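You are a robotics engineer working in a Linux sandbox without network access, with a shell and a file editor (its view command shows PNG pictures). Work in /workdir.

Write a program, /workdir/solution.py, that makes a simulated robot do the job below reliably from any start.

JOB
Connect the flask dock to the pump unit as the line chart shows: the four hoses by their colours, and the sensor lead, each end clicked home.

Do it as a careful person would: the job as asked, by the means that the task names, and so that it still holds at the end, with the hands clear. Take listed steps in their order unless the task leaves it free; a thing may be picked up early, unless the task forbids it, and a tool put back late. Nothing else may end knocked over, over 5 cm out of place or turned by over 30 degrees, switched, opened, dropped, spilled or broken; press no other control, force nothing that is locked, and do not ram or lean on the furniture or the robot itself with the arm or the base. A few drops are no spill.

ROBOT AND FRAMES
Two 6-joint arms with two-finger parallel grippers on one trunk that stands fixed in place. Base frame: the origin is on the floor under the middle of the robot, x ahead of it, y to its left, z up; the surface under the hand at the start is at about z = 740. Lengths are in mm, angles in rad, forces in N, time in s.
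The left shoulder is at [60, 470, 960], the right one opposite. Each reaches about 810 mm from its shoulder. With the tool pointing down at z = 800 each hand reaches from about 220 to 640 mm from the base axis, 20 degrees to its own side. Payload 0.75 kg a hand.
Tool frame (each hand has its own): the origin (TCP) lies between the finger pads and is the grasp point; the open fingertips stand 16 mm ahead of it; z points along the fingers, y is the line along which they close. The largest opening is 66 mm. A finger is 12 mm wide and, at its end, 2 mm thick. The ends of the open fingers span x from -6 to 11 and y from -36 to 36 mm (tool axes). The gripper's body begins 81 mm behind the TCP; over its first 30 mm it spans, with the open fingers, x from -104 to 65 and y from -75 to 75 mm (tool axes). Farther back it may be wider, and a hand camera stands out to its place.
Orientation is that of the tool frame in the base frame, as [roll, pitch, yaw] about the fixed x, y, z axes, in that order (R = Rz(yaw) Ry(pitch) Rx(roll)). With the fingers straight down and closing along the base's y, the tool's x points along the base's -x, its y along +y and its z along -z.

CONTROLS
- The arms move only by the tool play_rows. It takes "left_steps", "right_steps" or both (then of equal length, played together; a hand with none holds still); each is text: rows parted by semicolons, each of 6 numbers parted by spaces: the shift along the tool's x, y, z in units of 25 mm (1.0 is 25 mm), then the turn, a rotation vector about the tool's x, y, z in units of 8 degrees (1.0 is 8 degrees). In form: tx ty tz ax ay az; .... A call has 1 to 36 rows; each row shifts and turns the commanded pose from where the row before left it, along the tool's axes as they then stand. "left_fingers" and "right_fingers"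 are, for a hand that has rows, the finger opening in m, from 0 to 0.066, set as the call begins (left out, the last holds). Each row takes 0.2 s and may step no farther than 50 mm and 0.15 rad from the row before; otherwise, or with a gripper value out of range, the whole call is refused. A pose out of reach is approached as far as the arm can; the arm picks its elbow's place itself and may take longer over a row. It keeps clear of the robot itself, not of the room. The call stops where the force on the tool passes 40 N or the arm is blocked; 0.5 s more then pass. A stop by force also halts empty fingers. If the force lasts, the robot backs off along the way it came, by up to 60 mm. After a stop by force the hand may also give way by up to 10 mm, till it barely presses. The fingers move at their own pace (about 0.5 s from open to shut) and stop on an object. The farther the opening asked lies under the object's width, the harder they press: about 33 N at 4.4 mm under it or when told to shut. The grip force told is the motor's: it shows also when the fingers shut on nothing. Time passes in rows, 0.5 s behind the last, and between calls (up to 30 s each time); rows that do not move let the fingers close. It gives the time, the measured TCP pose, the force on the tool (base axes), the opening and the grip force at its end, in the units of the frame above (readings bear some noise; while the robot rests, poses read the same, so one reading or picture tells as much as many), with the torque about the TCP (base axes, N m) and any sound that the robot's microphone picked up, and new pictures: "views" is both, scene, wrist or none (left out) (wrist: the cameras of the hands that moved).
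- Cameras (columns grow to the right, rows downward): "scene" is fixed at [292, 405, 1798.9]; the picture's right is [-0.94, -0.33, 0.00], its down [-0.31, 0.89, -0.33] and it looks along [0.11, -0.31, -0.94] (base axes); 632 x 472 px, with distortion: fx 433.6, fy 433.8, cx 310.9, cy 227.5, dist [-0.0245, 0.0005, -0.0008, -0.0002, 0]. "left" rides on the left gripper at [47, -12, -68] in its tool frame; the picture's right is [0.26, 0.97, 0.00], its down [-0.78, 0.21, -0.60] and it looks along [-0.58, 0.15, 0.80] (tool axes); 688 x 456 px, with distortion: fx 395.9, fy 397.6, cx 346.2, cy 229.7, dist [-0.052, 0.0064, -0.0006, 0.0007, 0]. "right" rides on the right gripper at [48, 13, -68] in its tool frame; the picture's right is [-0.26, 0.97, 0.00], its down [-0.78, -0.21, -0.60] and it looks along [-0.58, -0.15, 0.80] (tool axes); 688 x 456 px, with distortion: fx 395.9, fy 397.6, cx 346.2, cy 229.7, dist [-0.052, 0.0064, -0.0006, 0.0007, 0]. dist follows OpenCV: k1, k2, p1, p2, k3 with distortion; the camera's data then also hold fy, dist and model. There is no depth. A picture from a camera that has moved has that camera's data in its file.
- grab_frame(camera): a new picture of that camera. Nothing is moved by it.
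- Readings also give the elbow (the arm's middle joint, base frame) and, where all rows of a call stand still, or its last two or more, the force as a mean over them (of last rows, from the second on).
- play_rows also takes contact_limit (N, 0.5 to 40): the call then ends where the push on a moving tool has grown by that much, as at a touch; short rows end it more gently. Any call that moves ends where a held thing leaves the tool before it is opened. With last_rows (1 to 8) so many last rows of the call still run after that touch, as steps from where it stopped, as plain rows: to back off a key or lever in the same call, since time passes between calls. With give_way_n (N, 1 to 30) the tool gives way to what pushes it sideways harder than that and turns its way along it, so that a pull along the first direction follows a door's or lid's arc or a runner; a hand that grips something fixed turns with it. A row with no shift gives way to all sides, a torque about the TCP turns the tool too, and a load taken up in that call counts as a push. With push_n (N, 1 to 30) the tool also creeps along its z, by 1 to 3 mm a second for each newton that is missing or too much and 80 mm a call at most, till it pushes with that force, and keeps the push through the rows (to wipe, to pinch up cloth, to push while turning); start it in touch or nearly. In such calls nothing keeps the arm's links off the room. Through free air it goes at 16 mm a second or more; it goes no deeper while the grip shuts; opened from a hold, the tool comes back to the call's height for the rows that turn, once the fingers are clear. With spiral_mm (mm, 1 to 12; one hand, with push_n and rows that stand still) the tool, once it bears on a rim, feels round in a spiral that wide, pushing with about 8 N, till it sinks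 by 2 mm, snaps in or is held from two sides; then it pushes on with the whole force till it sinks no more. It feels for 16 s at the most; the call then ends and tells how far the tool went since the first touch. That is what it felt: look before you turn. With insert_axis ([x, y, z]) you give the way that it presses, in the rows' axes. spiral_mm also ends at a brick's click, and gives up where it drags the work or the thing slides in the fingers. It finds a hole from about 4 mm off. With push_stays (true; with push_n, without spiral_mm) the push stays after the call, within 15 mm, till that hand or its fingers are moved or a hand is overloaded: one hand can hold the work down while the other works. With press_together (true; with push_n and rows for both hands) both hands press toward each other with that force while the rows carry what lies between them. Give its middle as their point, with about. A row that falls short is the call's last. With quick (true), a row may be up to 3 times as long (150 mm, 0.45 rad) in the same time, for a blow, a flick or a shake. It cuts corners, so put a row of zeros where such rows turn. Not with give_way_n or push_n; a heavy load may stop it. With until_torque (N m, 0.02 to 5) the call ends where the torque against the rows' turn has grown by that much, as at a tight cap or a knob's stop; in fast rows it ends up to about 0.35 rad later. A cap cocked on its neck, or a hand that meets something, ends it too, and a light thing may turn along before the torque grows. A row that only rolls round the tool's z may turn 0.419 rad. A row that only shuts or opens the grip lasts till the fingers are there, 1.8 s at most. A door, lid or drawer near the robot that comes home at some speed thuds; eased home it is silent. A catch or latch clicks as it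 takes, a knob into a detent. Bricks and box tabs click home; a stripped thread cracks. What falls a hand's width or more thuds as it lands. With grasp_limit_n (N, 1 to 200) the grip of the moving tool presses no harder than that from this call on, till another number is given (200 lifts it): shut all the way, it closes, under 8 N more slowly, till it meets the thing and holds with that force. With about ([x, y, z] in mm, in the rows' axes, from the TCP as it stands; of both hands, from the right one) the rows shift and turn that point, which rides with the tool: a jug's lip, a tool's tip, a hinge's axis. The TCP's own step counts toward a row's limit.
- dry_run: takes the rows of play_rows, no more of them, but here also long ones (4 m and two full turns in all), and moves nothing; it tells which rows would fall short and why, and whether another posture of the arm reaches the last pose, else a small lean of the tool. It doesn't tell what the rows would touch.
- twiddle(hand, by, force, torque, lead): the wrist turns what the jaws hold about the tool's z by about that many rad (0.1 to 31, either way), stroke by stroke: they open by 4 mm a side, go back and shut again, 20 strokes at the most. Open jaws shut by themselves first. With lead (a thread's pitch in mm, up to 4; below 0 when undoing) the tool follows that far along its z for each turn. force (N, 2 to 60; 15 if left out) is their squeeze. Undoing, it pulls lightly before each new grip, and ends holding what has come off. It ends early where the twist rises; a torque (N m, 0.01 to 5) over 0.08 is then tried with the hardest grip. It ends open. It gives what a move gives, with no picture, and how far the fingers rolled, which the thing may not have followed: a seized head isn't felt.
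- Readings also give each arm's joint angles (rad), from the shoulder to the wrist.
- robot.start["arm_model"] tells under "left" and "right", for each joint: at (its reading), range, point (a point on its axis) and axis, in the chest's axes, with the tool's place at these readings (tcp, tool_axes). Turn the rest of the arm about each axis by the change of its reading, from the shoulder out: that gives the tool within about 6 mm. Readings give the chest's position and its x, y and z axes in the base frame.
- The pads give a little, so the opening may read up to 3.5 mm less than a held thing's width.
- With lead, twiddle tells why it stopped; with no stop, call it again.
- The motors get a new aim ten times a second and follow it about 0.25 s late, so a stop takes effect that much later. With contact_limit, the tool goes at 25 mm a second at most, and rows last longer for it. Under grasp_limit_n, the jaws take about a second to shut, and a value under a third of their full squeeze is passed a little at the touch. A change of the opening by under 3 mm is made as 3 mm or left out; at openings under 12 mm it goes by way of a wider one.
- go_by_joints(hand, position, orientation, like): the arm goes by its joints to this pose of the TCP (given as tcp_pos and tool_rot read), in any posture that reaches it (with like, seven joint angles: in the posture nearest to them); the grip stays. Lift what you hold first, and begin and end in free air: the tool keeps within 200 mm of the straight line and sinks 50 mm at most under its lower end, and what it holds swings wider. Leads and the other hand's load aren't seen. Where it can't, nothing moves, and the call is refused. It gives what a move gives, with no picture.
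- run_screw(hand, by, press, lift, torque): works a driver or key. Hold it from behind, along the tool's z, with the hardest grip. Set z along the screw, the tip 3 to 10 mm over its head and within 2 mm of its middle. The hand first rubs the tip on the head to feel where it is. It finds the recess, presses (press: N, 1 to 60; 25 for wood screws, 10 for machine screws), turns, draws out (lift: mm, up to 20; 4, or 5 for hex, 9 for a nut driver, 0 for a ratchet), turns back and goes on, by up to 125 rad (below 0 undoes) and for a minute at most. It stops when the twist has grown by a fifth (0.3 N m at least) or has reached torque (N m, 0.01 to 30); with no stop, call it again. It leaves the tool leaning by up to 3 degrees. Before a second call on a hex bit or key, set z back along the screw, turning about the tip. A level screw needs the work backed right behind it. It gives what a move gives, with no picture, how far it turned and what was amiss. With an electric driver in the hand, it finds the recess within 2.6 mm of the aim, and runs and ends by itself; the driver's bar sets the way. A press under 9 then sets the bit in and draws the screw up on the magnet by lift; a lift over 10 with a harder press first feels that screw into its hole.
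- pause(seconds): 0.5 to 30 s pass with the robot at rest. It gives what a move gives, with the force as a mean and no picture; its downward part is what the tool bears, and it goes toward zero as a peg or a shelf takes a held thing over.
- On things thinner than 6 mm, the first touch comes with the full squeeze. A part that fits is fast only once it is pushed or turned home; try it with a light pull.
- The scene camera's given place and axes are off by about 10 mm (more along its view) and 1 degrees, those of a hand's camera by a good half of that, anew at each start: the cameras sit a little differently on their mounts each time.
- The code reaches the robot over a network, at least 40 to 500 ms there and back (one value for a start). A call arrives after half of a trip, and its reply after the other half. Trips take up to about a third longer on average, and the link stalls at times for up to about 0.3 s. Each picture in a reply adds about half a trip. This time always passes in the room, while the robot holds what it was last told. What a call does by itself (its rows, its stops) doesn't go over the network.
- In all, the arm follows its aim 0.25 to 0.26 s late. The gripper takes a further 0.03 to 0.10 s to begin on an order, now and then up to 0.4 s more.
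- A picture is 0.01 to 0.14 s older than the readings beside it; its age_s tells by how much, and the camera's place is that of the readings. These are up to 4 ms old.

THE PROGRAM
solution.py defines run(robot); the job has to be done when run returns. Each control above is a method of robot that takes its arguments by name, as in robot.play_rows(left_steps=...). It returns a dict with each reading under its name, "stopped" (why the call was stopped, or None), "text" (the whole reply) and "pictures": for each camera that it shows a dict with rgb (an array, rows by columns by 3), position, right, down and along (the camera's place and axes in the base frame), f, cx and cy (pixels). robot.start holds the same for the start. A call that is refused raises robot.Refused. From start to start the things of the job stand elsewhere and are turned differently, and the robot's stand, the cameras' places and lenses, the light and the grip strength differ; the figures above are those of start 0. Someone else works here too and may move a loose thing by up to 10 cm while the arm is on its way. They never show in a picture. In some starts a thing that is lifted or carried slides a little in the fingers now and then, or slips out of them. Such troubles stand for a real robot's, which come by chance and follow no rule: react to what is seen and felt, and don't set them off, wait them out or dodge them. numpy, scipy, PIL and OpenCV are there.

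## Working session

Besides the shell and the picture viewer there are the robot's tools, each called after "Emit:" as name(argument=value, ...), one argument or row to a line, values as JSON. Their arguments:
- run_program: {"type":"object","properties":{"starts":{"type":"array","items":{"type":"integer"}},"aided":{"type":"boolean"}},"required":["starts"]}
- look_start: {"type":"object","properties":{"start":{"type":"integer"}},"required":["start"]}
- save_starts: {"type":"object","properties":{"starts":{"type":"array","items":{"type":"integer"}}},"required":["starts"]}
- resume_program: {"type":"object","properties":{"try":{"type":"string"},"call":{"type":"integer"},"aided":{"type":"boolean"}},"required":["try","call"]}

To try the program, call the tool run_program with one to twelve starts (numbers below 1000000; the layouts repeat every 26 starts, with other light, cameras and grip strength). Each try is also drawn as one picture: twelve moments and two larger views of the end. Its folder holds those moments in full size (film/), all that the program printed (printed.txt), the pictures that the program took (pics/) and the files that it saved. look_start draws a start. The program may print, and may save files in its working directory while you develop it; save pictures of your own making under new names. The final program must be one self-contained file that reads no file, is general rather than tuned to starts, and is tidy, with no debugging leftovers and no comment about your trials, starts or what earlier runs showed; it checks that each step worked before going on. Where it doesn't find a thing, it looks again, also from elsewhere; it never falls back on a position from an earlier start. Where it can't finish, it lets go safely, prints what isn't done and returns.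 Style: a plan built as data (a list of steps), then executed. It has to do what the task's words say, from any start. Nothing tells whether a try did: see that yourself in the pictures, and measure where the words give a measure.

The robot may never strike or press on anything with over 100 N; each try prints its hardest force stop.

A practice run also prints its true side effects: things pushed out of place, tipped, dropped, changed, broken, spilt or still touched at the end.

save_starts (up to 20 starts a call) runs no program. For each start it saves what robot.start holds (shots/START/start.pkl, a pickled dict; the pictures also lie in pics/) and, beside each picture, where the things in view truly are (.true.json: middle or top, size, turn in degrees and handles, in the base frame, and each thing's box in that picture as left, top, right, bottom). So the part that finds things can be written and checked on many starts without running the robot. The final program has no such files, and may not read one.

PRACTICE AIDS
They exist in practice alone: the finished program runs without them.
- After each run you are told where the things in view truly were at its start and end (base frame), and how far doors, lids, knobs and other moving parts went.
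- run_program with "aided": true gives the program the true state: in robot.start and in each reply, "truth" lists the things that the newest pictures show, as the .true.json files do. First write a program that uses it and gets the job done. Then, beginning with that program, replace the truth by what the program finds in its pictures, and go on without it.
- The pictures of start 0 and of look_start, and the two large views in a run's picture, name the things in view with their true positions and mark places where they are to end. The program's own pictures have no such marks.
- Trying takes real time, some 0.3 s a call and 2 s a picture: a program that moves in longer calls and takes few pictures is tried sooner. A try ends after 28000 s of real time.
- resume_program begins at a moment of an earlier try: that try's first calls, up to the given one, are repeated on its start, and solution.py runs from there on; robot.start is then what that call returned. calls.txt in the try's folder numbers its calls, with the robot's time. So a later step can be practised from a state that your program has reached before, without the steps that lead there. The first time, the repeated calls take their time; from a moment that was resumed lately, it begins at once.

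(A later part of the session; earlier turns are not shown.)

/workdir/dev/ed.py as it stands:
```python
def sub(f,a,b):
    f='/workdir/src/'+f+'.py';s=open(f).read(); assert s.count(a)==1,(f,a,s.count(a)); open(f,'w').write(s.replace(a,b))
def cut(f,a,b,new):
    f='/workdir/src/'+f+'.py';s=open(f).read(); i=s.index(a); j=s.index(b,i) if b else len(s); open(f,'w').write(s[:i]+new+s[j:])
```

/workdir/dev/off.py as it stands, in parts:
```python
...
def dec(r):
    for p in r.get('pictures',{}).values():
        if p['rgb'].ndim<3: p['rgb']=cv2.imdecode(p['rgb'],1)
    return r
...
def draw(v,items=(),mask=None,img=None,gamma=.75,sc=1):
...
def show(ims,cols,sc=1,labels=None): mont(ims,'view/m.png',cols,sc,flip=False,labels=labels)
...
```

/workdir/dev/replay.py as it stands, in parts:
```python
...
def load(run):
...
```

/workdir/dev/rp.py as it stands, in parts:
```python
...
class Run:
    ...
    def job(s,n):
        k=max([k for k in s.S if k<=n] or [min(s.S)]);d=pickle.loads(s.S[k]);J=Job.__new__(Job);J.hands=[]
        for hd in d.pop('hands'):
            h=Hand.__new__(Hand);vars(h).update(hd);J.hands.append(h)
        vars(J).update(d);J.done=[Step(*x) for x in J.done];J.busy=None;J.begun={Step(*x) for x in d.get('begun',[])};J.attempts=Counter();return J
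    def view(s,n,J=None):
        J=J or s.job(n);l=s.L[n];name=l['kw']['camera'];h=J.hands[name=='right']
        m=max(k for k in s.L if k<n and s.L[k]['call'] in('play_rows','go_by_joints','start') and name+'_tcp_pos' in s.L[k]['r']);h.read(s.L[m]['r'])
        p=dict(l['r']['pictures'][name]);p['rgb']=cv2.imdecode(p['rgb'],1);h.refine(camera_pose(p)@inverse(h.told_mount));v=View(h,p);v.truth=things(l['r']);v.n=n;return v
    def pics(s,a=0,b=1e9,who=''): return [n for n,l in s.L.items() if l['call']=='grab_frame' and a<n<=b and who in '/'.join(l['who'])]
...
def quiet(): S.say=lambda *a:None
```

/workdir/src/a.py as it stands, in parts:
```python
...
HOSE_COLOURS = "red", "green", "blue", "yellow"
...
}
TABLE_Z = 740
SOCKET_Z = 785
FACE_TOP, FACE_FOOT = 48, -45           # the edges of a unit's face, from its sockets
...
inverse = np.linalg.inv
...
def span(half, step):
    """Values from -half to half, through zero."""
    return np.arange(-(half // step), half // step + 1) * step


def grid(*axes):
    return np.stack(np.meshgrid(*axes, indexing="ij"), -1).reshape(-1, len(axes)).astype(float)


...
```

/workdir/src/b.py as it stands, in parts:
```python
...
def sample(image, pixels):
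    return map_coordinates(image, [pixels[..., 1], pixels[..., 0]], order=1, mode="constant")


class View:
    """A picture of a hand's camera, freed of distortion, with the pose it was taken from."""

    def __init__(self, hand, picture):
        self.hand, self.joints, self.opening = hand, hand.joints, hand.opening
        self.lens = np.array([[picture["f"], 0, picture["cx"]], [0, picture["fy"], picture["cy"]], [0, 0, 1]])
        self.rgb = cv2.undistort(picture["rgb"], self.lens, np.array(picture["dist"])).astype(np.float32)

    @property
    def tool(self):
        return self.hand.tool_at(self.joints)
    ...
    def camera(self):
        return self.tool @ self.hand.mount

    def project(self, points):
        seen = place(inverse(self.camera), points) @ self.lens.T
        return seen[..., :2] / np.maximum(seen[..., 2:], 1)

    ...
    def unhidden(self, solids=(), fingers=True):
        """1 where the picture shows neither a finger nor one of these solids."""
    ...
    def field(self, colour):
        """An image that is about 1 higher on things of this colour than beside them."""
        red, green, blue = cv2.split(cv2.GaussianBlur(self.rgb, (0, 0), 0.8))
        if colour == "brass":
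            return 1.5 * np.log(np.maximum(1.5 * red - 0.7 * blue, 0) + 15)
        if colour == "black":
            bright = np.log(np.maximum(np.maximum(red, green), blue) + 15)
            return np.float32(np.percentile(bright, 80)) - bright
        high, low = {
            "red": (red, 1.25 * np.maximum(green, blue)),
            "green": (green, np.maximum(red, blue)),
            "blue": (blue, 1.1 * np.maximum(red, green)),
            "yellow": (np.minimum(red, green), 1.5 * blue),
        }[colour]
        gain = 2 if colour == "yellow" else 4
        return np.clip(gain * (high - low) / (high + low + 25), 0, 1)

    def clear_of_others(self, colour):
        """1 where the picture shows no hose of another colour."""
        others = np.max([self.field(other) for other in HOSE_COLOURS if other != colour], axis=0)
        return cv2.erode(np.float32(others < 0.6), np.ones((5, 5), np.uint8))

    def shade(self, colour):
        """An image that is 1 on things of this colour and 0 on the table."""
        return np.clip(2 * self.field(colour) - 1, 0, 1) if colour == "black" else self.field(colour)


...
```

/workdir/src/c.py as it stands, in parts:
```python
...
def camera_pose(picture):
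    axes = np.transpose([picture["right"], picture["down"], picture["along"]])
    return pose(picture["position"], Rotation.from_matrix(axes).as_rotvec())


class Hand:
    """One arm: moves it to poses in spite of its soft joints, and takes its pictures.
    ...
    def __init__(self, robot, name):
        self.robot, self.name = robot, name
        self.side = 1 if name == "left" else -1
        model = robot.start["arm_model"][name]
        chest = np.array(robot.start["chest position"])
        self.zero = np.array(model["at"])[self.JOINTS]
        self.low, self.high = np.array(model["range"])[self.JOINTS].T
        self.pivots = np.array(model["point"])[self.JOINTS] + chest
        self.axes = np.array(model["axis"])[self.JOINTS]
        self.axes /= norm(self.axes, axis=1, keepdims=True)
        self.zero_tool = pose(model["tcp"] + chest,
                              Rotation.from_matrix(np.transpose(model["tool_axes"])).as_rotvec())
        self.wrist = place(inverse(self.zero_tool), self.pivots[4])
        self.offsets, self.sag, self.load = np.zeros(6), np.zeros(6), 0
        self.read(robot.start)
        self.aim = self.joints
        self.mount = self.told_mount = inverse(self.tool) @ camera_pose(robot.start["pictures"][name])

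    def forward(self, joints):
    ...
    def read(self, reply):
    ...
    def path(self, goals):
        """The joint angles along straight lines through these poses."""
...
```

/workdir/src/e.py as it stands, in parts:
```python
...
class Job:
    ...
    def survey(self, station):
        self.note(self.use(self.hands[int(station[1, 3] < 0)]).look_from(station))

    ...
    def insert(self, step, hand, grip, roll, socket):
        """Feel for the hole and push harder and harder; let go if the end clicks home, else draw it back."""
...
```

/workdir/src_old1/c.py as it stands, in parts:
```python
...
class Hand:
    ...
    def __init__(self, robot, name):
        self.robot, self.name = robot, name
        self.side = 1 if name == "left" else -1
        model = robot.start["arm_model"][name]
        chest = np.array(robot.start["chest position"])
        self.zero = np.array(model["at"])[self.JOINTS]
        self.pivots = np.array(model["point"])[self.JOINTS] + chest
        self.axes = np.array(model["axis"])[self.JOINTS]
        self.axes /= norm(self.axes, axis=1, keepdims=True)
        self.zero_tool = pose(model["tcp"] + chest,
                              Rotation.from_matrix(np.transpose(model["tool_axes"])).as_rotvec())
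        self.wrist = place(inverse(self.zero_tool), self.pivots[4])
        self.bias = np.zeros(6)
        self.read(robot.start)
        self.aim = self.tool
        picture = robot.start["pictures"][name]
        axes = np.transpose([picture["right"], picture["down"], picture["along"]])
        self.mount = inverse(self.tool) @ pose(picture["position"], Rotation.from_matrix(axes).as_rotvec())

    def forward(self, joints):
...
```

View /workdir/view/m.png

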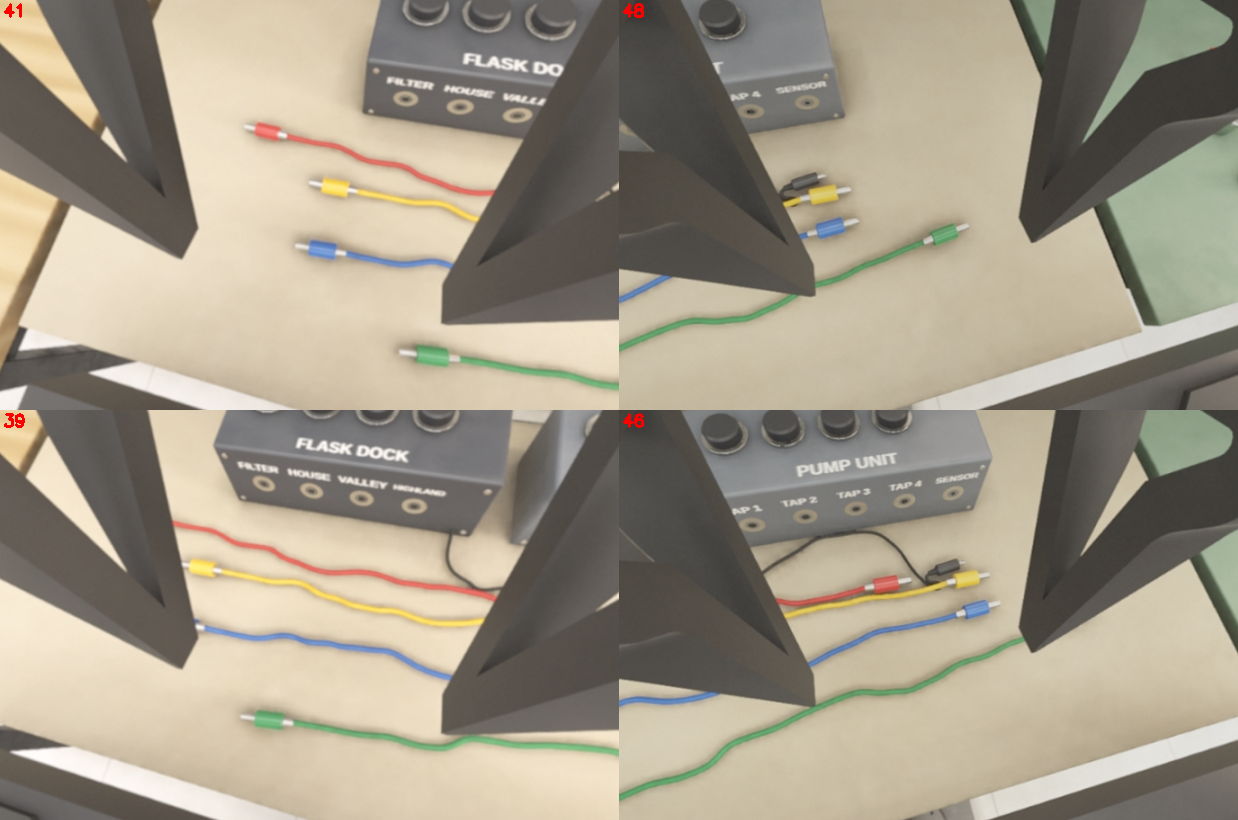

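```bash
cd /workdir && ls runs | tr '\n' ' '; ls shots | wc -l; ls shots | tr '\n' ' '; cat > dev/t20.py <<'E'
from rp import *
R=Run('025_start4')
for n in (41,46,48):
    v=R.view(n)
    for t in v.truth:
        if t['name'] in('hose coupling','sensor plug'):
            p=v.project(np.array(t['centre'],float));
            if 10<p[0]<680 and 10<p[1]<446:
                x,y=np.round(p).astype(int)
                print(n,t['centre'],v.rgb[y-1:y+2,x-1:x+2].mean((0,1)),{c:round(float(v.field(c)[y-8:y+9,x-8:x+9].max()),2) for c in HOSE_COLOURS},np.median(v.rgb[v.unhidden()>0],0))
v=R.view(46)
show([draw(v,img=v.shade(c)) for c in ('yellow','blue','black','red')],2,.9)
E
python3 dev/t20.py
```

```text
002_start1 004_start0 005_start1 005_start2 006_start0 006_start1 006_start2 006_start3 006_start4 006_start5 006_start6 006_start7 007_start1 008_start1 009_start1 010_start5 011_start1 012_start1 013_start1 014_start1 015_start16 016_start16 017_start16 018_start10 018_start15 018_start16 018_start17 018_start21 018_start23 018_start25 018_start6 019_start0 019_start1 019_start23 019_start5 019_start6 019_start8 020_start18 021_start18 022_start18 022_start44 023_start0 023_start1 023_start10 023_start3 023_start5 023_start6 024_start10 025_start0 025_start4 26
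0 1 10 11 12 13 14 15 16 17 18 19 2 20 21 22 23 24 25 3 4 5 6 7 8 9 41 [464.0, 510.0, 748.0] [244.2 109.1 101.8] {'red': 1.0, 'green': 0.0, 'blue': 0.0, 'yellow': 0.0} [214. 194. 162.]
41 [268.0, 295.0, 748.0] [110.  177.  120.4] {'red': 0.0, 'green': 0.98, 'blue': 0.0, 'yellow': 0.0} [214. 194. 162.]
41 [342.0, 416.0, 748.0] [ 99.6 137.2 205.8] {'red': 0.0, 'green': 0.0, 'blue': 0.81, 'yellow': 0.0} [214. 194. 162.]
41 [412.0, 418.0, 748.0] [254.8 228.7 106.9] {'red': 0.0, 'green': 0.0, 'blue': 0.0, 'yellow': 0.79} [214. 194. 162.]
46 [430.0, -84.0, 748.0] [209.1 100.6  93. ] {'red': 1.0, 'green': 0.0, 'blue': 0.0, 'yellow': 0.0} [181. 167. 138.]
46 [344.0, -294.0, 748.0] [68.3 64.4 59.6] {'red': 0.0, 'green': 0.0, 'blue': 0.0, 'yellow': 0.0} [181. 167. 138.]
46 [378.0, -177.0, 748.0] [ 92.8 131.3 188.4] {'red': 0.0, 'green': 0.0, 'blue': 0.69, 'yellow': 0.0} [181. 167. 138.]
46 [417.0, -177.0, 749.0] [219.1 196.7  87.7] {'red': 0.0, 'green': 0.0, 'blue': 0.0, 'yellow': 0.83} [181. 167. 138.]
46 [437.0, -156.0, 747.0] [81.9 78.9 74.4] {'red': 0.0, 'green': 0.0, 'blue': 0.0, 'yellow': 0.28} [181. 167. 138.]
48 [344.0, -294.0, 748.0] [ 89.6 149.6  98.1] {'red': 0.0, 'green': 1.0, 'blue': 0.0, 'yellow': 0.0} [175. 164. 135.]
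48 [378.0, -177.0, 748.0] [ 92.7 128.3 180.8] {'red': 0.0, 'green': 0.0, 'blue': 0.7, 'yellow': 0.0} [175. 164. 135.]
48 [417.0, -177.0, 749.0] [207.8 186.   87.6] {'red': 0.0, 'green': 0.0, 'blue': 0.0, 'yellow': 0.81} [175. 164. 135.]
48 [437.0, -156.0, 747.0] [84.4 82.6 78.6] {'red': 0.0, 'green': 0.0, 'blue': 0.0, 'yellow': 0.25} [175. 164. 135.]
```

View /workdir/view/m.png

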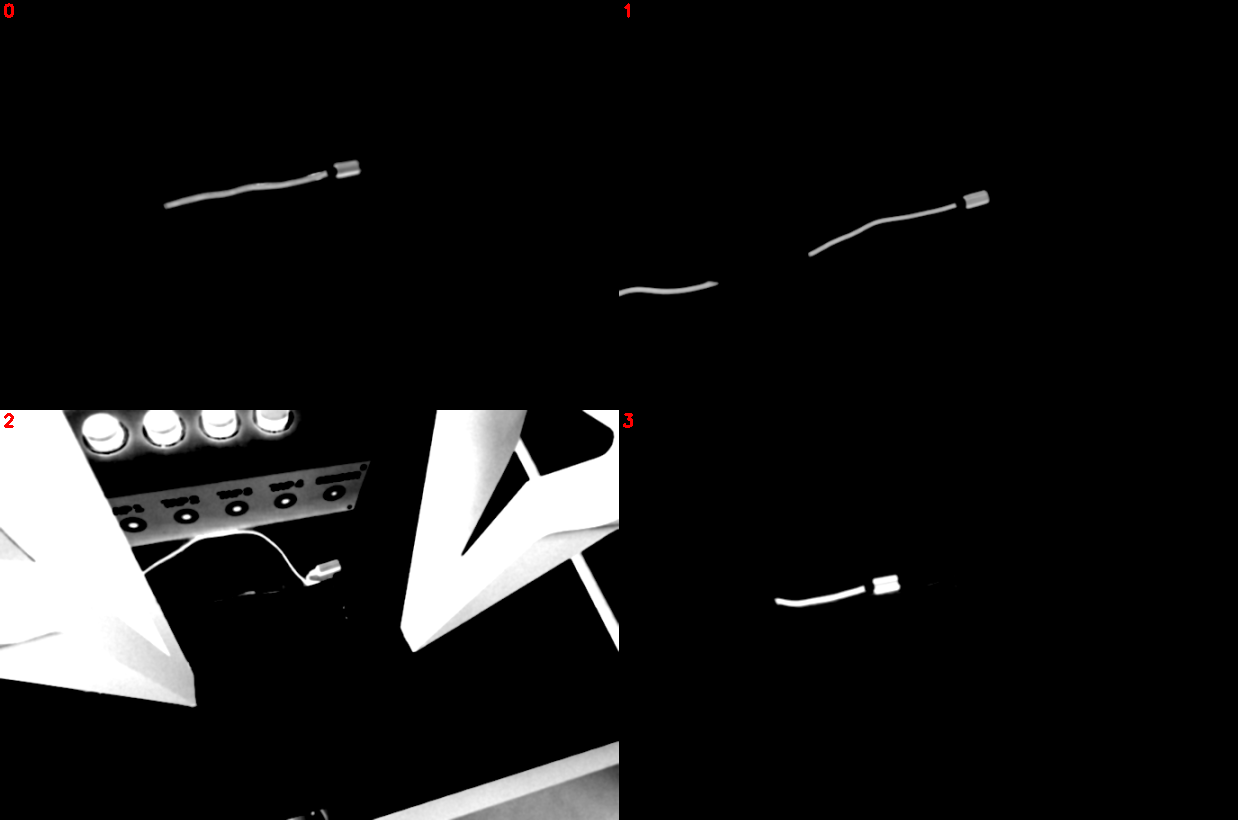

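Emit:
save_starts(
  starts=[100,101,102,103,104,105,106,107,108,109,110,111,112,113,114,115,116,117,118,119],
)

```text
shots/100: start.pkl, pics/000_scene.true.json, pics/000_right.true.json, pics/000_left.true.json
shots/101: start.pkl, pics/000_scene.true.json, pics/000_right.true.json, pics/000_left.true.json
shots/102: start.pkl, pics/000_scene.true.json, pics/000_right.true.json, pics/000_left.true.json
shots/103: start.pkl, pics/000_scene.true.json, pics/000_right.true.json, pics/000_left.true.json
shots/104: start.pkl, pics/000_scene.true.json, pics/000_right.true.json, pics/000_left.true.json
shots/105: start.pkl, pics/000_scene.true.json, pics/000_right.true.json, pics/000_left.true.json
shots/106: start.pkl, pics/000_scene.true.json, pics/000_right.true.json, pics/000_left.true.json
shots/107: start.pkl, pics/000_scene.true.json, pics/000_right.true.json, pics/000_left.true.json
shots/108: start.pkl, pics/000_scene.true.json, pics/000_right.true.json, pics/000_left.true.json
shots/109: start.pkl, pics/000_scene.true.json, pics/000_right.true.json, pics/000_left.true.json
shots/110: start.pkl, pics/000_scene.true.json, pics/000_right.true.json, pics/000_left.true.json
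shots/111: start.pkl, pics/000_scene.true.json, pics/000_right.true.json, pics/000_left.true.json
shots/112: start.pkl, pics/000_scene.true.json, pics/000_right.true.json, pics/000_left.true.json
shots/113: start.pkl, pics/000_scene.true.json, pics/000_right.true.json, pics/000_left.true.json
shots/114: start.pkl, pics/000_scene.true.json, pics/000_right.true.json, pics/000_left.true.json
shots/115: start.pkl, pics/000_scene.true.json, pics/000_right.true.json, pics/000_left.true.json
shots/116: start.pkl, pics/000_scene.true.json, pics/000_right.true.json, pics/000_left.true.json
shots/117: start.pkl, pics/000_scene.true.json, pics/000_right.true.json, pics/000_left.true.json
shots/118: start.pkl, pics/000_scene.true.json, pics/000_right.true.json, pics/000_left.true.json
shots/119: start.pkl, pics/000_scene.true.json, pics/000_right.true.json, pics/000_left.true.json
```

Emit:
save_starts(
  starts=[120,121,122,123,124,125,126,127,128,129,130,131,132,133,134,135,136,137,138,139],
)

```text
shots/120: start.pkl, pics/000_scene.true.json, pics/000_right.true.json, pics/000_left.true.json
shots/121: start.pkl, pics/000_scene.true.json, pics/000_right.true.json, pics/000_left.true.json
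shots/122: start.pkl, pics/000_scene.true.json, pics/000_right.true.json, pics/000_left.true.json
shots/123: start.pkl, pics/000_scene.true.json, pics/000_right.true.json, pics/000_left.true.json
shots/124: start.pkl, pics/000_scene.true.json, pics/000_right.true.json, pics/000_left.true.json
shots/125: start.pkl, pics/000_scene.true.json, pics/000_right.true.json, pics/000_left.true.json
shots/126: start.pkl, pics/000_scene.true.json, pics/000_right.true.json, pics/000_left.true.json
shots/127: start.pkl, pics/000_scene.true.json, pics/000_right.true.json, pics/000_left.true.json
shots/128: start.pkl, pics/000_scene.true.json, pics/000_right.true.json, pics/000_left.true.json
shots/129: start.pkl, pics/000_scene.true.json, pics/000_right.true.json, pics/000_left.true.json
shots/130: start.pkl, pics/000_scene.true.json, pics/000_right.true.json, pics/000_left.true.json
shots/131: start.pkl, pics/000_scene.true.json, pics/000_right.true.json, pics/000_left.true.json
shots/132: start.pkl, pics/000_scene.true.json, pics/000_right.true.json, pics/000_left.true.json
shots/133: start.pkl, pics/000_scene.true.json, pics/000_right.true.json, pics/000_left.true.json
shots/134: start.pkl, pics/000_scene.true.json, pics/000_right.true.json, pics/000_left.true.json
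shots/135: start.pkl, pics/000_scene.true.json, pics/000_right.true.json, pics/000_left.true.json
shots/136: start.pkl, pics/000_scene.true.json, pics/000_right.true.json, pics/000_left.true.json
shots/137: start.pkl, pics/000_scene.true.json, pics/000_right.true.json, pics/000_left.true.json
shots/138: start.pkl, pics/000_scene.true.json, pics/000_right.true.json, pics/000_left.true.json
shots/139: start.pkl, pics/000_scene.true.json, pics/000_right.true.json, pics/000_left.true.json
```

Emit:
save_starts(
  starts=[140,141,142,143,144,145,146,147,148,149,150,151,152,153,154,155,156,157,158,159],
)

```text
shots/140: start.pkl, pics/000_scene.true.json, pics/000_right.true.json, pics/000_left.true.json
shots/141: start.pkl, pics/000_scene.true.json, pics/000_right.true.json, pics/000_left.true.json
shots/142: start.pkl, pics/000_scene.true.json, pics/000_right.true.json, pics/000_left.true.json
shots/143: start.pkl, pics/000_scene.true.json, pics/000_right.true.json, pics/000_left.true.json
shots/144: start.pkl, pics/000_scene.true.json, pics/000_right.true.json, pics/000_left.true.json
shots/145: start.pkl, pics/000_scene.true.json, pics/000_right.true.json, pics/000_left.true.json
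shots/146: start.pkl, pics/000_scene.true.json, pics/000_right.true.json, pics/000_left.true.json
shots/147: start.pkl, pics/000_scene.true.json, pics/000_right.true.json, pics/000_left.true.json
shots/148: start.pkl, pics/000_scene.true.json, pics/000_right.true.json, pics/000_left.true.json
shots/149: start.pkl, pics/000_scene.true.json, pics/000_right.true.json, pics/000_left.true.json
shots/150: start.pkl, pics/000_scene.true.json, pics/000_right.true.json, pics/000_left.true.json
shots/151: start.pkl, pics/000_scene.true.json, pics/000_right.true.json, pics/000_left.true.json
shots/152: start.pkl, pics/000_scene.true.json, pics/000_right.true.json, pics/000_left.true.json
shots/153: start.pkl, pics/000_scene.true.json, pics/000_right.true.json, pics/000_left.true.json
shots/154: start.pkl, pics/000_scene.true.json, pics/000_right.true.json, pics/000_left.true.json
shots/155: start.pkl, pics/000_scene.true.json, pics/000_right.true.json, pics/000_left.true.json
shots/156: start.pkl, pics/000_scene.true.json, pics/000_right.true.json, pics/000_left.true.json
shots/157: start.pkl, pics/000_scene.true.json, pics/000_right.true.json, pics/000_left.true.json
shots/158: start.pkl, pics/000_scene.true.json, pics/000_right.true.json, pics/000_left.true.json
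shots/159: start.pkl, pics/000_scene.true.json, pics/000_right.true.json, pics/000_left.true.json
```

```bash
cd /workdir && cat dev/mont.py; cat > dev/t21.py <<'E'
import cv2,numpy as np,sys
sys.path.insert(0,'dev')
ims=[]
for s in range(100,160):
    im=cv2.imread(f'shots/{s}/pics/000_{"left" if s%2 else "right"}.png')[::-1,::-1]
    im=cv2.resize(im,(206,136),interpolation=cv2.INTER_AREA);cv2.putText(im,str(s),(2,12),0,.45,(0,0,255),1);ims.append(im)
cv2.imwrite('view/m.png',np.vstack([np.hstack(ims[i:i+6]) for i in range(0,60,6)]))
E
python3 dev/t21.py
```

```text
import sys,cv2,numpy as np,os
def mont(files,out,cols=2,scale=1.0,flip=True,labels=None):
    ims=[]
    for k,f in enumerate(files):
        im=cv2.imread(f) if isinstance(f,str) else f
        if flip and not (isinstance(f,str) and ('scene' in f or 'film' in f)): im=im[::-1,::-1]
        im=cv2.resize(np.ascontiguousarray(im),None,fx=scale,fy=scale,interpolation=cv2.INTER_AREA if scale<1 else cv2.INTER_CUBIC)
        lab=labels[k] if labels else (os.path.basename(f)[:-4] if isinstance(f,str) else str(k))
        cv2.putText(im,lab,(3,16),0,0.55,(0,0,255),2)
        ims.append(im)
    H=max(i.shape[0] for i in ims);W=max(i.shape[1] for i in ims)
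    ims=[cv2.copyMakeBorder(i,0,H-i.shape[0],0,W-i.shape[1],0) for i in ims]
    while len(ims)%cols: ims.append(np.zeros_like(ims[0]))
    cv2.imwrite(out,np.vstack([np.hstack(ims[k:k+cols]) for k in range(0,len(ims),cols)]))
if __name__=='__main__':
    d=sys.argv[1];cols=int(sys.argv[2]);sc=float(sys.argv[3])
    mont([f'{d}/pics/{n}.png' for n in sys.argv[4:]],'view/m.png',cols,sc)
```

View /workdir/view/m.png

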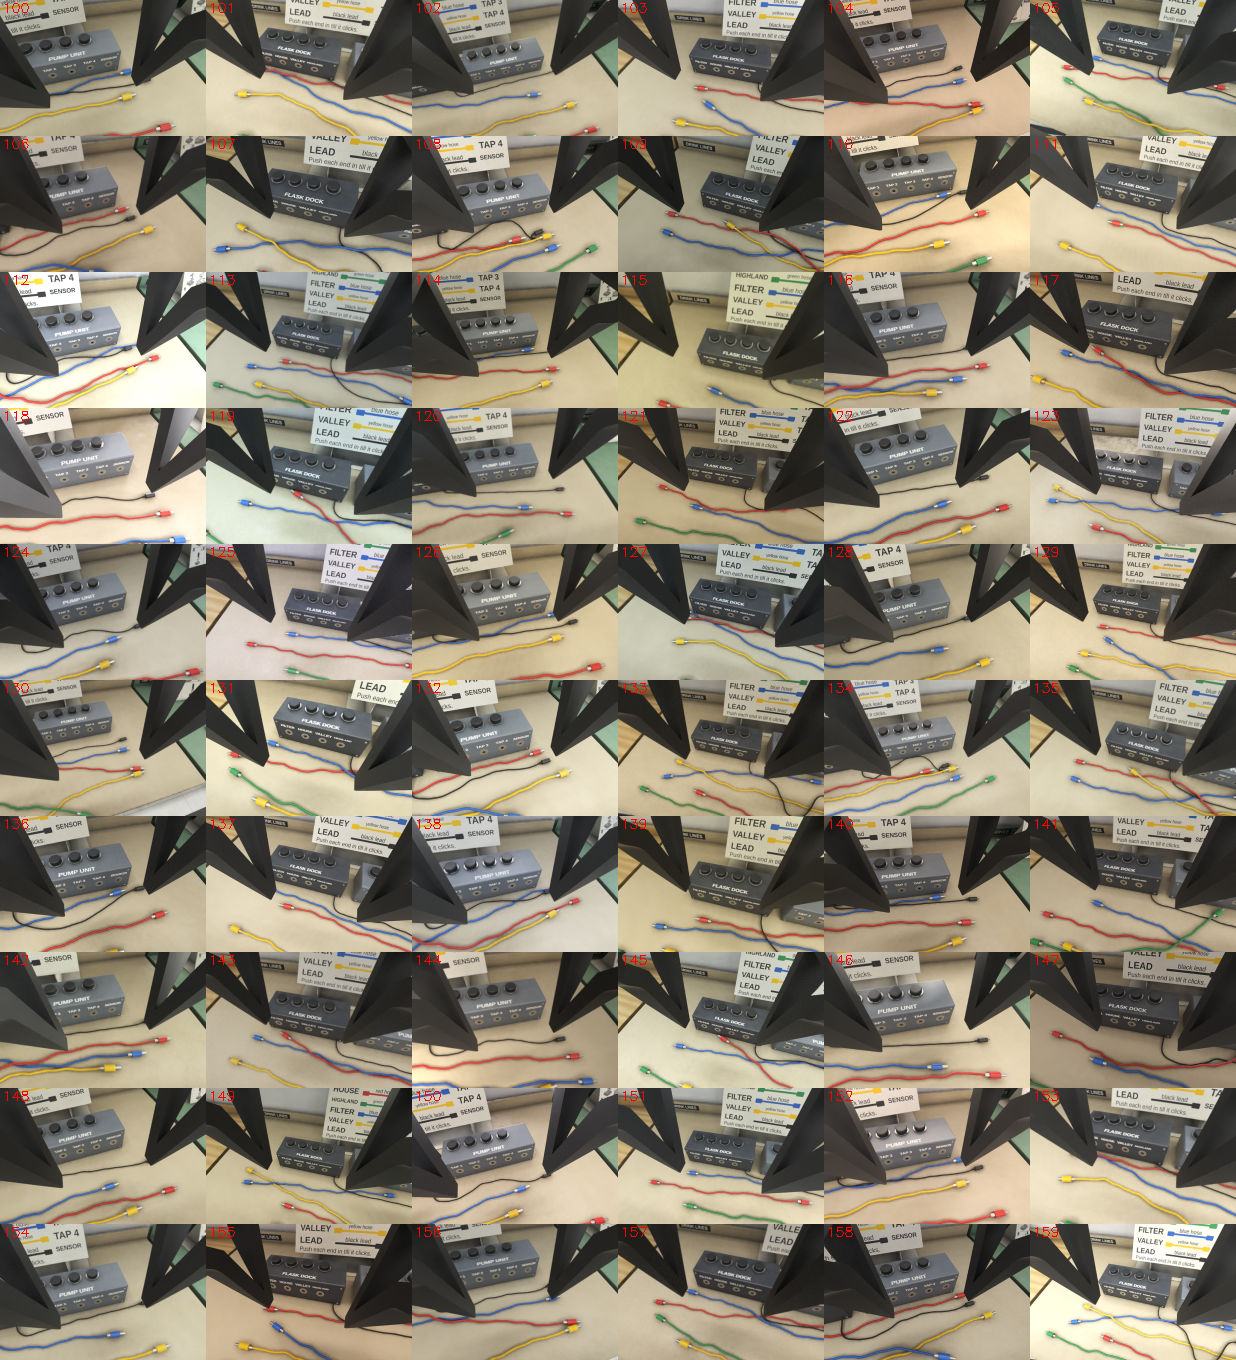

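```bash
cd /workdir && cat shots/112/pics/000_right.true.json | head -c 1500; echo; cat > dev/sh.py <<'E'
from off import *
import json
def shot(s):
    st=pickle.load(open(f'shots/{s}/start.pkl','rb'));rob=types.SimpleNamespace(start=st);out=[]
    for n in('left','right'):
        h=Hand(rob,n);v=View(h,st['pictures'][n]);T=json.load(open(f'shots/{s}/pics/000_{n}.true.json'));v.truth=T['things'] if isinstance(T,dict) else T;v.raw=st['pictures'][n]['rgb'];v.s=s;v.n=n;out.append(v)
    return out
ALL=list(range(26))+list(range(100,160))
E
cat > dev/t22.py <<'E'
from sh import *
rows=[]
for s in ALL:
    for v in shot(s):
        px=v.project(grid(np.arange(250,490,5),v.camera[1,3]+span(200,5),[740]));ok=sample(v.unhidden(),px)>.99
        tb=np.median(np.stack([sample(v.rgb[...,c],px[ok]) for c in range(3)],1),0)
        for t in v.truth:
            if t['name'] not in('hose coupling','sensor plug'): continue
            l,tp,r,b=map(int,t['box']);P=cv2.GaussianBlur(v.raw.astype(np.float32),(0,0),.8)[max(tp,0):b,max(l,0):r].reshape(-1,3)
            if len(P)<200: continue
            Q=np.log(P+10)-np.log(tb+10)
            sc={'red':Q[:,0]-Q[:,1:].max(1),'green':Q[:,1]-Q[:,[0,2]].max(1),'blue':Q[:,2]-Q[:,0],'yellow':Q[:,:2].min(1)-Q[:,2]}
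            if t['name']=='sensor plug': continue
            k=max(sc,key=lambda k:np.percentile(sc[k],85))
            m=sc[k]>.55*np.percentile(sc[k],97)
            if m.sum()<120 or np.percentile(sc[k],85)<.2: continue
            rows.append((s,v.n,k,tb,np.median(P[m],0),np.percentile(sc[k][m],[25,50,90])))
pickle.dump(rows,open('dev/cols.pkl','wb'))
np.set_printoptions(precision=2)
T=np.array([r[3] for r in rows]);print('table',np.percentile(T,[0,5,50,95,100],axis=0));print('ratio',np.percentile(T/T[:,1:2],[0,5,50,95,100],axis=0))
for k in HOSE_COLOURS:
    R=[r for r in rows if r[2]==k];print(k,len(R));print(np.percentile([r[5] for r in R],[0,5,50,95,100],axis=0).T)
    Q=np.array([np.log(r[4]+10)-np.log(r[3]+10) for r in R]);print(np.percentile(Q-Q.mean(1,keepdims=True),[0,5,50,95,100],axis=0).T,np.percentile(Q.mean(1),[0,5,50,95,100]))
    print([(r[0],r[1][0],r[3].astype(int).tolist(),r[4].astype(int).tolist()) for r in sorted(R,key=lambda r:r[5][1])[:4]])
E
python3 dev/t22.py
```

```text
{"time_s": 0.0, "things": [{"name": "red hose", "centre": [408.0, -77.0, 745.0], "corners": [[418.0, -346.0, 749.0], [418.0, -346.0, 749.0], [461.0, 180.0, 750.0], [461.0, 180.0, 750.0]], "top_z": 750.0, "box": [190, 12, 701, 166]}, {"name": "hose coupling", "centre": [472.0, 202.0, 749.0], "size": [17.0, 17.0, 54.0], "yaw": -112.0, "tilt": 87, "foot_top_z": [739.0, 759.0]}, {"name": "hose coupling", "centre": [418.0, -371.0, 748.0], "size": [17.0, 17.0, 54.0], "yaw": 0.0, "tilt": 90, "foot_top_z": [740.0, 757.0], "box": [147, 156, 195, 179]}, {"name": "green hose", "centre": [225.0, 9.0, 743.0], "corners": [[218.0, 281.0, 748.0], [231.0, -263.0, 748.0], [231.0, -263.0, 748.0], [218.0, 281.0, 748.0]], "top_z": 748.0}, {"name": "hose coupling", "centre": [218.0, 306.0, 748.0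], "size": [17.0, 17.0, 54.0], "yaw": -176.0, "tilt": 90, "foot_top_z": [740.0, 757.0]}, {"name": "hose coupling", "centre": [231.0, -288.0, 748.0], "size": [17.0, 17.0, 54.0], "yaw": -11.0, "tilt": 90, "foot_top_z": [740.0, 757.0]}, {"name": "blue hose", "centre": [452.0, -72.0, 743.0], "corners": [[391.0, 194.0, 748.0], [487.0, -340.0, 749.0], [487.0, -340.0, 749.0], [391.0, 194.0, 748.0]], "top_z": 749.0, "box": [232, 12, 701, 216]}, {"name": "hose coupling", "centre": [385.0, 218.0, 748.0], "size": [17.0, 17.0, 54.0], "yaw": -165.0, "tilt": 90, "foot_top_z": [740.0, 757.0]}, {"name": "hose coupling", "centre": [486.0, -365.0, 748.0], "size": [17.0, 17.0, 54.0], "yaw": -4.0, "tilt": 90, "foot_top_z": [74Traceback (most recent call last):
  File "/workdir/dev/t22.py", line 9, in <module>
    l,tp,r,b=map(int,t['box']);P=cv2.GaussianBlur(v.raw.astype(np.float32),(0,0),.8)[max(tp,0):b,max(l,0):r].reshape(-1,3)
                     ~^^^^^^^
KeyError: 'box'
```

```bash
cd /workdir && sed -i "s/if t\['name'\] not in('hose coupling','sensor plug'): continue/if t['name'] not in('hose coupling','sensor plug') or 'box' not in t: continue/" dev/t22.py && python3 dev/t22.py
```

```text
table [[150.   133.79 110.  ]
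 [175.32 158.51 131.72]
 [196.93 181.62 153.15]
 [226.79 210.8  184.57]
 [253.36 247.16 220.09]]
ratio [[0.97 1.   0.74]
 [1.02 1.   0.79]
 [1.08 1.   0.84]
 [1.14 1.   0.9 ]
 [1.2  1.   0.94]]
red 168
[[0.53 0.58 0.66 0.76 0.84]
 [0.61 0.64 0.75 0.83 0.89]
 [0.8  0.83 0.91 0.99 1.06]]
[[ 0.45  0.47  0.54  0.59  0.61]
 [-0.34 -0.33 -0.3  -0.27 -0.25]
 [-0.28 -0.27 -0.24 -0.2  -0.17]] [-0.81 -0.64 -0.52 -0.41 -0.32]
[(146, 'l', [230, 214, 184], [237, 102, 94]), (151, 'r', [187, 170, 143], [198, 79, 75]), (118, 'r', [239, 221, 194], [250, 109, 102]), (152, 'l', [212, 189, 160], [224, 90, 81])]
green 0Traceback (most recent call last):
  File "/workdir/dev/t22.py", line 22, in <module>
    R=[r for r in rows if r[2]==k];print(k,len(R));print(np.percentile([r[5] for r in R],[0,5,50,95,100],axis=0).T)
                                                         ~~~~~~~~~~~~~^^^^^^^^^^^^^^^^^^^^^^^^^^^^^^^^^^^^^^^^^^
    return _quantile_unchecked(
        a, q, axis, out, overwrite_input, method, keepdims, weights)
    return _ureduce(a,
                    func=_quantile_ureduce_func,
    ...<5 lines>...
                    overwrite_input=overwrite_input,
                    method=method)
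    r = func(a, **kwargs)
    result = _quantile(arr,
                       quantiles=q,
    ...<2 lines>...
                       out=out,
                       weights=wgt)
    slices_having_nans = np.isnan(arr[-1, ...])
                                  ~~~^^^^^^^^^
IndexError: index -1 is out of bounds for axis 0 with size 0
```

```bash
cd /workdir && sed -i "s/'blue':Q\[:,2\]-Q\[:,0\]/'blue':Q[:,2]-Q[:,:2].max(1)/" dev/t22.py && python3 dev/t22.py
```

```text
table [[150.   133.79 110.  ]
 [175.32 158.51 131.72]
 [196.93 181.62 153.15]
 [226.79 210.8  184.57]
 [253.36 247.16 220.09]]
ratio [[0.97 1.   0.74]
 [1.02 1.   0.79]
 [1.08 1.   0.84]
 [1.14 1.   0.9 ]
 [1.2  1.   0.94]]
red 168
[[0.53 0.58 0.66 0.76 0.84]
 [0.61 0.64 0.75 0.83 0.89]
 [0.8  0.83 0.91 0.99 1.06]]
[[ 0.45  0.47  0.54  0.59  0.61]
 [-0.34 -0.33 -0.3  -0.27 -0.25]
 [-0.28 -0.27 -0.24 -0.2  -0.17]] [-0.81 -0.64 -0.52 -0.41 -0.32]
[(146, 'l', [230, 214, 184], [237, 102, 94]), (151, 'r', [187, 170, 143], [198, 79, 75]), (118, 'r', [239, 221, 194], [250, 109, 102]), (152, 'l', [212, 189, 160], [224, 90, 81])]
green 82
[[0.17 0.22 0.26 0.29 0.31]
 [0.2  0.25 0.29 0.32 0.35]
 [0.24 0.3  0.34 0.36 0.38]]
[[-0.4  -0.38 -0.35 -0.3  -0.25]
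 [ 0.22  0.28  0.32  0.35  0.36]
 [-0.    0.    0.03  0.05  0.06]] [-0.72 -0.65 -0.53 -0.43 -0.4 ]
[(16, 'l', [219, 198, 159], [103, 156, 102]), (110, 'r', [226, 199, 155], [95, 158, 98]), (130, 'r', [196, 183, 154], [77, 136, 87]), (17, 'r', [180, 167, 139], [77, 142, 90])]
blue 162
[[0.43 0.46 0.53 0.59 0.63]
 [0.48 0.51 0.59 0.65 0.68]
 [0.56 0.6  0.66 0.71 0.73]]
[[-0.57 -0.54 -0.48 -0.42 -0.39]
 [-0.1  -0.09 -0.06 -0.03 -0.01]
 [ 0.45  0.47  0.54  0.59  0.63]] [-0.58 -0.5  -0.38 -0.26 -0.2 ]
[(118, 'r', [239, 221, 194], [112, 165, 243]), (112, 'l', [211, 193, 163], [94, 126, 193]), (9, 'r', [211, 198, 172], [93, 134, 196]), (20, 'r', [208, 195, 166], [109, 147, 215])]
yellow 134
[[0.46 0.62 0.79 0.99 1.11]
 [0.56 0.7  0.92 1.12 1.22]
 [0.78 0.93 1.17 1.34 1.5 ]]
[[ 0.22  0.27  0.38  0.46  0.49]
 [ 0.19  0.22  0.29  0.34  0.37]
 [-0.86 -0.8  -0.66 -0.5  -0.43]] [-0.43 -0.32 -0.22 -0.1  -0.06]
[(9, 'r', [211, 198, 172], [239, 213, 95]), (20, 'r', [208, 195, 166], [250, 221, 92]), (112, 'r', [253, 247, 220], [254, 252, 107]), (132, 'r', [221, 210, 180], [249, 223, 94])]
```

```bash
cd /workdir && ls runs/*/states.pkl | cut -d/ -f2 | tr '\n' ' '; cat > dev/t23.py <<'E'
from rp import *
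from sh import shot,ALL
# statistics of balanced log ratios inside truly placed sleeves, and on the table and faces
runs=[p.split('/')[1] for p in sorted(glob.glob('runs/*/states.pkl'))]
out={}
for run in runs:
    try: R=Run(run);R.job(0)
    except Exception as e: print(run,'skip',e);continue
    rows=[]
    for n in R.pics(0,1e9,'look_from'):
        if n<36: continue
        v=R.view(n);m=v.unhidden()
        px=v.project(grid(np.arange(250,490,5),v.camera[1,3]+span(200,5),[740]));ok=sample(m,px)>.99
        tb=np.median(np.stack([sample(v.rgb[...,c],px[ok]) for c in range(3)],1),0);rows.append((v.hand.name,tb))
    for h in('left','right'):
        T=np.array([t for k,t in rows if k==h])
        if len(T): print(run,h,len(T),np.percentile(T[:,1],[0,50,100]),np.round(100*np.percentile(T[:,0]/T[:,1],[0,50,100])),np.round(100*np.percentile(T[:,2]/T[:,1],[0,50,100])))
E
python3 dev/t23.py
```

```text
022_start18 022_start44 023_start0 023_start1 023_start10 023_start3 023_start5 023_start6 024_start10 025_start0 025_start4 022_start18 left 8 [177.7 184.1 198.4] [110. 111. 112.] [81. 81. 82.]
022_start18 right 11 [171.3 190.3 201.1] [110. 110. 111.] [83. 83. 83.]
022_start44 left 10 [171.2 189.7 203.8] [110. 110. 111.] [83. 84. 84.]
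022_start44 right 11 [179.1 189.1 201.6] [107. 107. 108.] [84. 85. 85.]
023_start0 left 19 [173.  195.  209.1] [102. 102. 103.] [92. 92. 93.]
023_start0 right 14 [173.  180.6 191. ] [106. 107. 107.] [89. 89. 90.]
023_start1 left 10 [161.4 172.5 187.1] [108. 110. 111.] [81. 83. 83.]
023_start1 right 14 [153.7 160.7 179.8] [108. 109. 110.] [83. 84. 84.]
023_start10 left 25 [167.5 185.9 203.7] [110. 111. 112.] [82. 83. 84.]
023_start10 right 13 [173.9 186.9 211.4] [110. 110. 111.] [84. 84. 85.]
023_start3 left 26 [160.6 183.8 205. ] [114. 115. 116.] [80. 81. 83.]
023_start3 right 25 [177.5 200.5 218.3] [ 88. 106. 108.] [82. 83. 84.]
023_start5 left 15 [159.2 179.9 193.3] [118. 119. 120.] [80. 81. 81.]
023_start5 right 10 [155.  175.5 185.9] [109. 109. 110.] [84. 85. 85.]
023_start6 left 28 [159.1 180.7 195.8] [102. 102. 103.] [90. 91. 91.]
023_start6 right 23 [153.  169.5 189.2] [ 81. 105. 105.] [85. 86. 86.]
024_start10 skip min() iterable argument is empty
025_start0 left 16 [182.8 197.7 212.8] [102. 102. 103.] [92. 92. 93.]
025_start0 right 13 [170.3 180.3 188.2] [106. 107. 107.] [89. 90. 90.]
025_start4 left 94 [170.6 198.1 228. ] [109. 110. 112.] [83. 84. 85.]
025_start4 right 82 [148.5 167.4 197.4] [ 89. 108. 109.] [82. 82. 83.]
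```

```bash
cd /workdir && cp -r src src_old2 && python3 - <<'E'
import sys; sys.path.insert(0,'dev')
from ed import *
sub('a',"TABLE_Z = 740\n","TABLE_Z, TABLE_COLOUR = 740, (205, 190, 160)\n")
sub('b','''        self.rgb = cv2.undistort(picture["rgb"], self.lens, np.array(picture["dist"])).astype(np.float32)
''','''        self.rgb = np.float32(cv2.undistort(picture["rgb"], self.lens, np.array(picture["dist"])) * hand.gains)
''')
sub('b','''    """A picture of a hand's camera, freed of distortion, with the pose it was taken from."""
''','''    """A picture of a hand's camera, freed of distortion and colour cast, with the pose it was taken from."""
''')
cut('b','''        red, green, blue = cv2.split(cv2.GaussianBlur''','''    def clear_of_others''','''        smooth = cv2.GaussianBlur(self.rgb, (0, 0), 0.8)
        if colour == "brass":
            return 1.5 * np.log(np.maximum(1.5 * smooth[..., 0] - 0.7 * smooth[..., 2], 0) + 15)
        red, green, blue = cv2.split(np.log(smooth + 12))
        if colour == "black":
            bright = np.maximum(np.maximum(red, green), blue)
            return np.float32(np.percentile(bright, 80)) - bright
        excess, least, full = {
            "red": (red - np.maximum(green, blue), 0.22, 0.62),
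            "green": (green - np.maximum(red, blue), 0.04, 0.34),
            "blue": (blue - np.maximum(red, green), 0.1, 0.33),
            "yellow": (np.minimum(red, green) - blue, 0.32, 0.66),
        }[colour]
        return np.clip((excess - least) / (full - least), 0, 1)

    def white_balance(self):
        """The gains that give the table in this picture its true colour."""
        pixels = self.project(grid(np.arange(250, 480, 5), self.camera[1, 3] + span(200, 5), [TABLE_Z]))
        pixels = pixels[sample(self.unhidden(), pixels) > 0.99]
        return np.divide(TABLE_COLOUR, [np.median(sample(channel, pixels)) for channel in cv2.split(self.rgb)])

''')
sub('b','''np.clip(2 * self.field(colour) - 1, 0, 1) if colour''','''np.clip(2.5 * self.field(colour) - 0.9, 0, 1) if colour''')
sub('c','''        self.offsets, self.sag, self.load = np.zeros(6), np.zeros(6), 0
''','''        self.offsets, self.sag, self.load, self.gains = np.zeros(6), np.zeros(6), 0, 1
''')
sub('c','''        self.mount = self.told_mount = inverse(self.tool) @ camera_pose(robot.start["pictures"][name])
''','''        picture = robot.start["pictures"][name]
        self.mount = self.told_mount = inverse(self.tool) @ camera_pose(picture)
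        self.gains = View(self, picture).white_balance()
''')
s=open('dev/rp.py').read()
s=s.replace("h=Hand.__new__(Hand);vars(h).update(hd);J.hands.append(h)","h=Hand.__new__(Hand);vars(h).update(hd);J.hands.append(h)\n            if 'gains' not in hd:\n                if not hasattr(s,'G'): st=dec(s.L[0]['r']);s.G={n:Hand(types.SimpleNamespace(start=st),n).gains for n in('left','right')}\n                h.gains=s.G[h.name]")
open('dev/rp.py','w').write(s)
E
cat > dev/t24.py <<'E'
from rp import *
from sh import shot,ALL
quiet()
vs=[]
for s,k in ((112,1),(118,1),(159,0),(147,0),(115,0),(125,0)): vs.append(shot(s)[k])
for run,n in (('025_start4',46),('025_start4',41),('023_start5',39),('023_start0',46),('023_start3',48),('023_start6',41)): R=Run(run);vs.append(R.view(R.pics(n-1)[0]))
ims=[]
for v in vs:
    f={c:v.shade(c) for c in HOSE_COLOURS+('black',)};k=f['black']*.5
    im=np.dstack([f['blue']+k,f['green']+f['yellow']+k,f['red']+f['yellow']+k]);ims.append(np.ascontiguousarray((np.clip(im,0,1)*255).astype(np.uint8)[::-1,::-1]))
show(ims,3,.6)
E
python3 dev/t24.py
```

```text
(no output)
```

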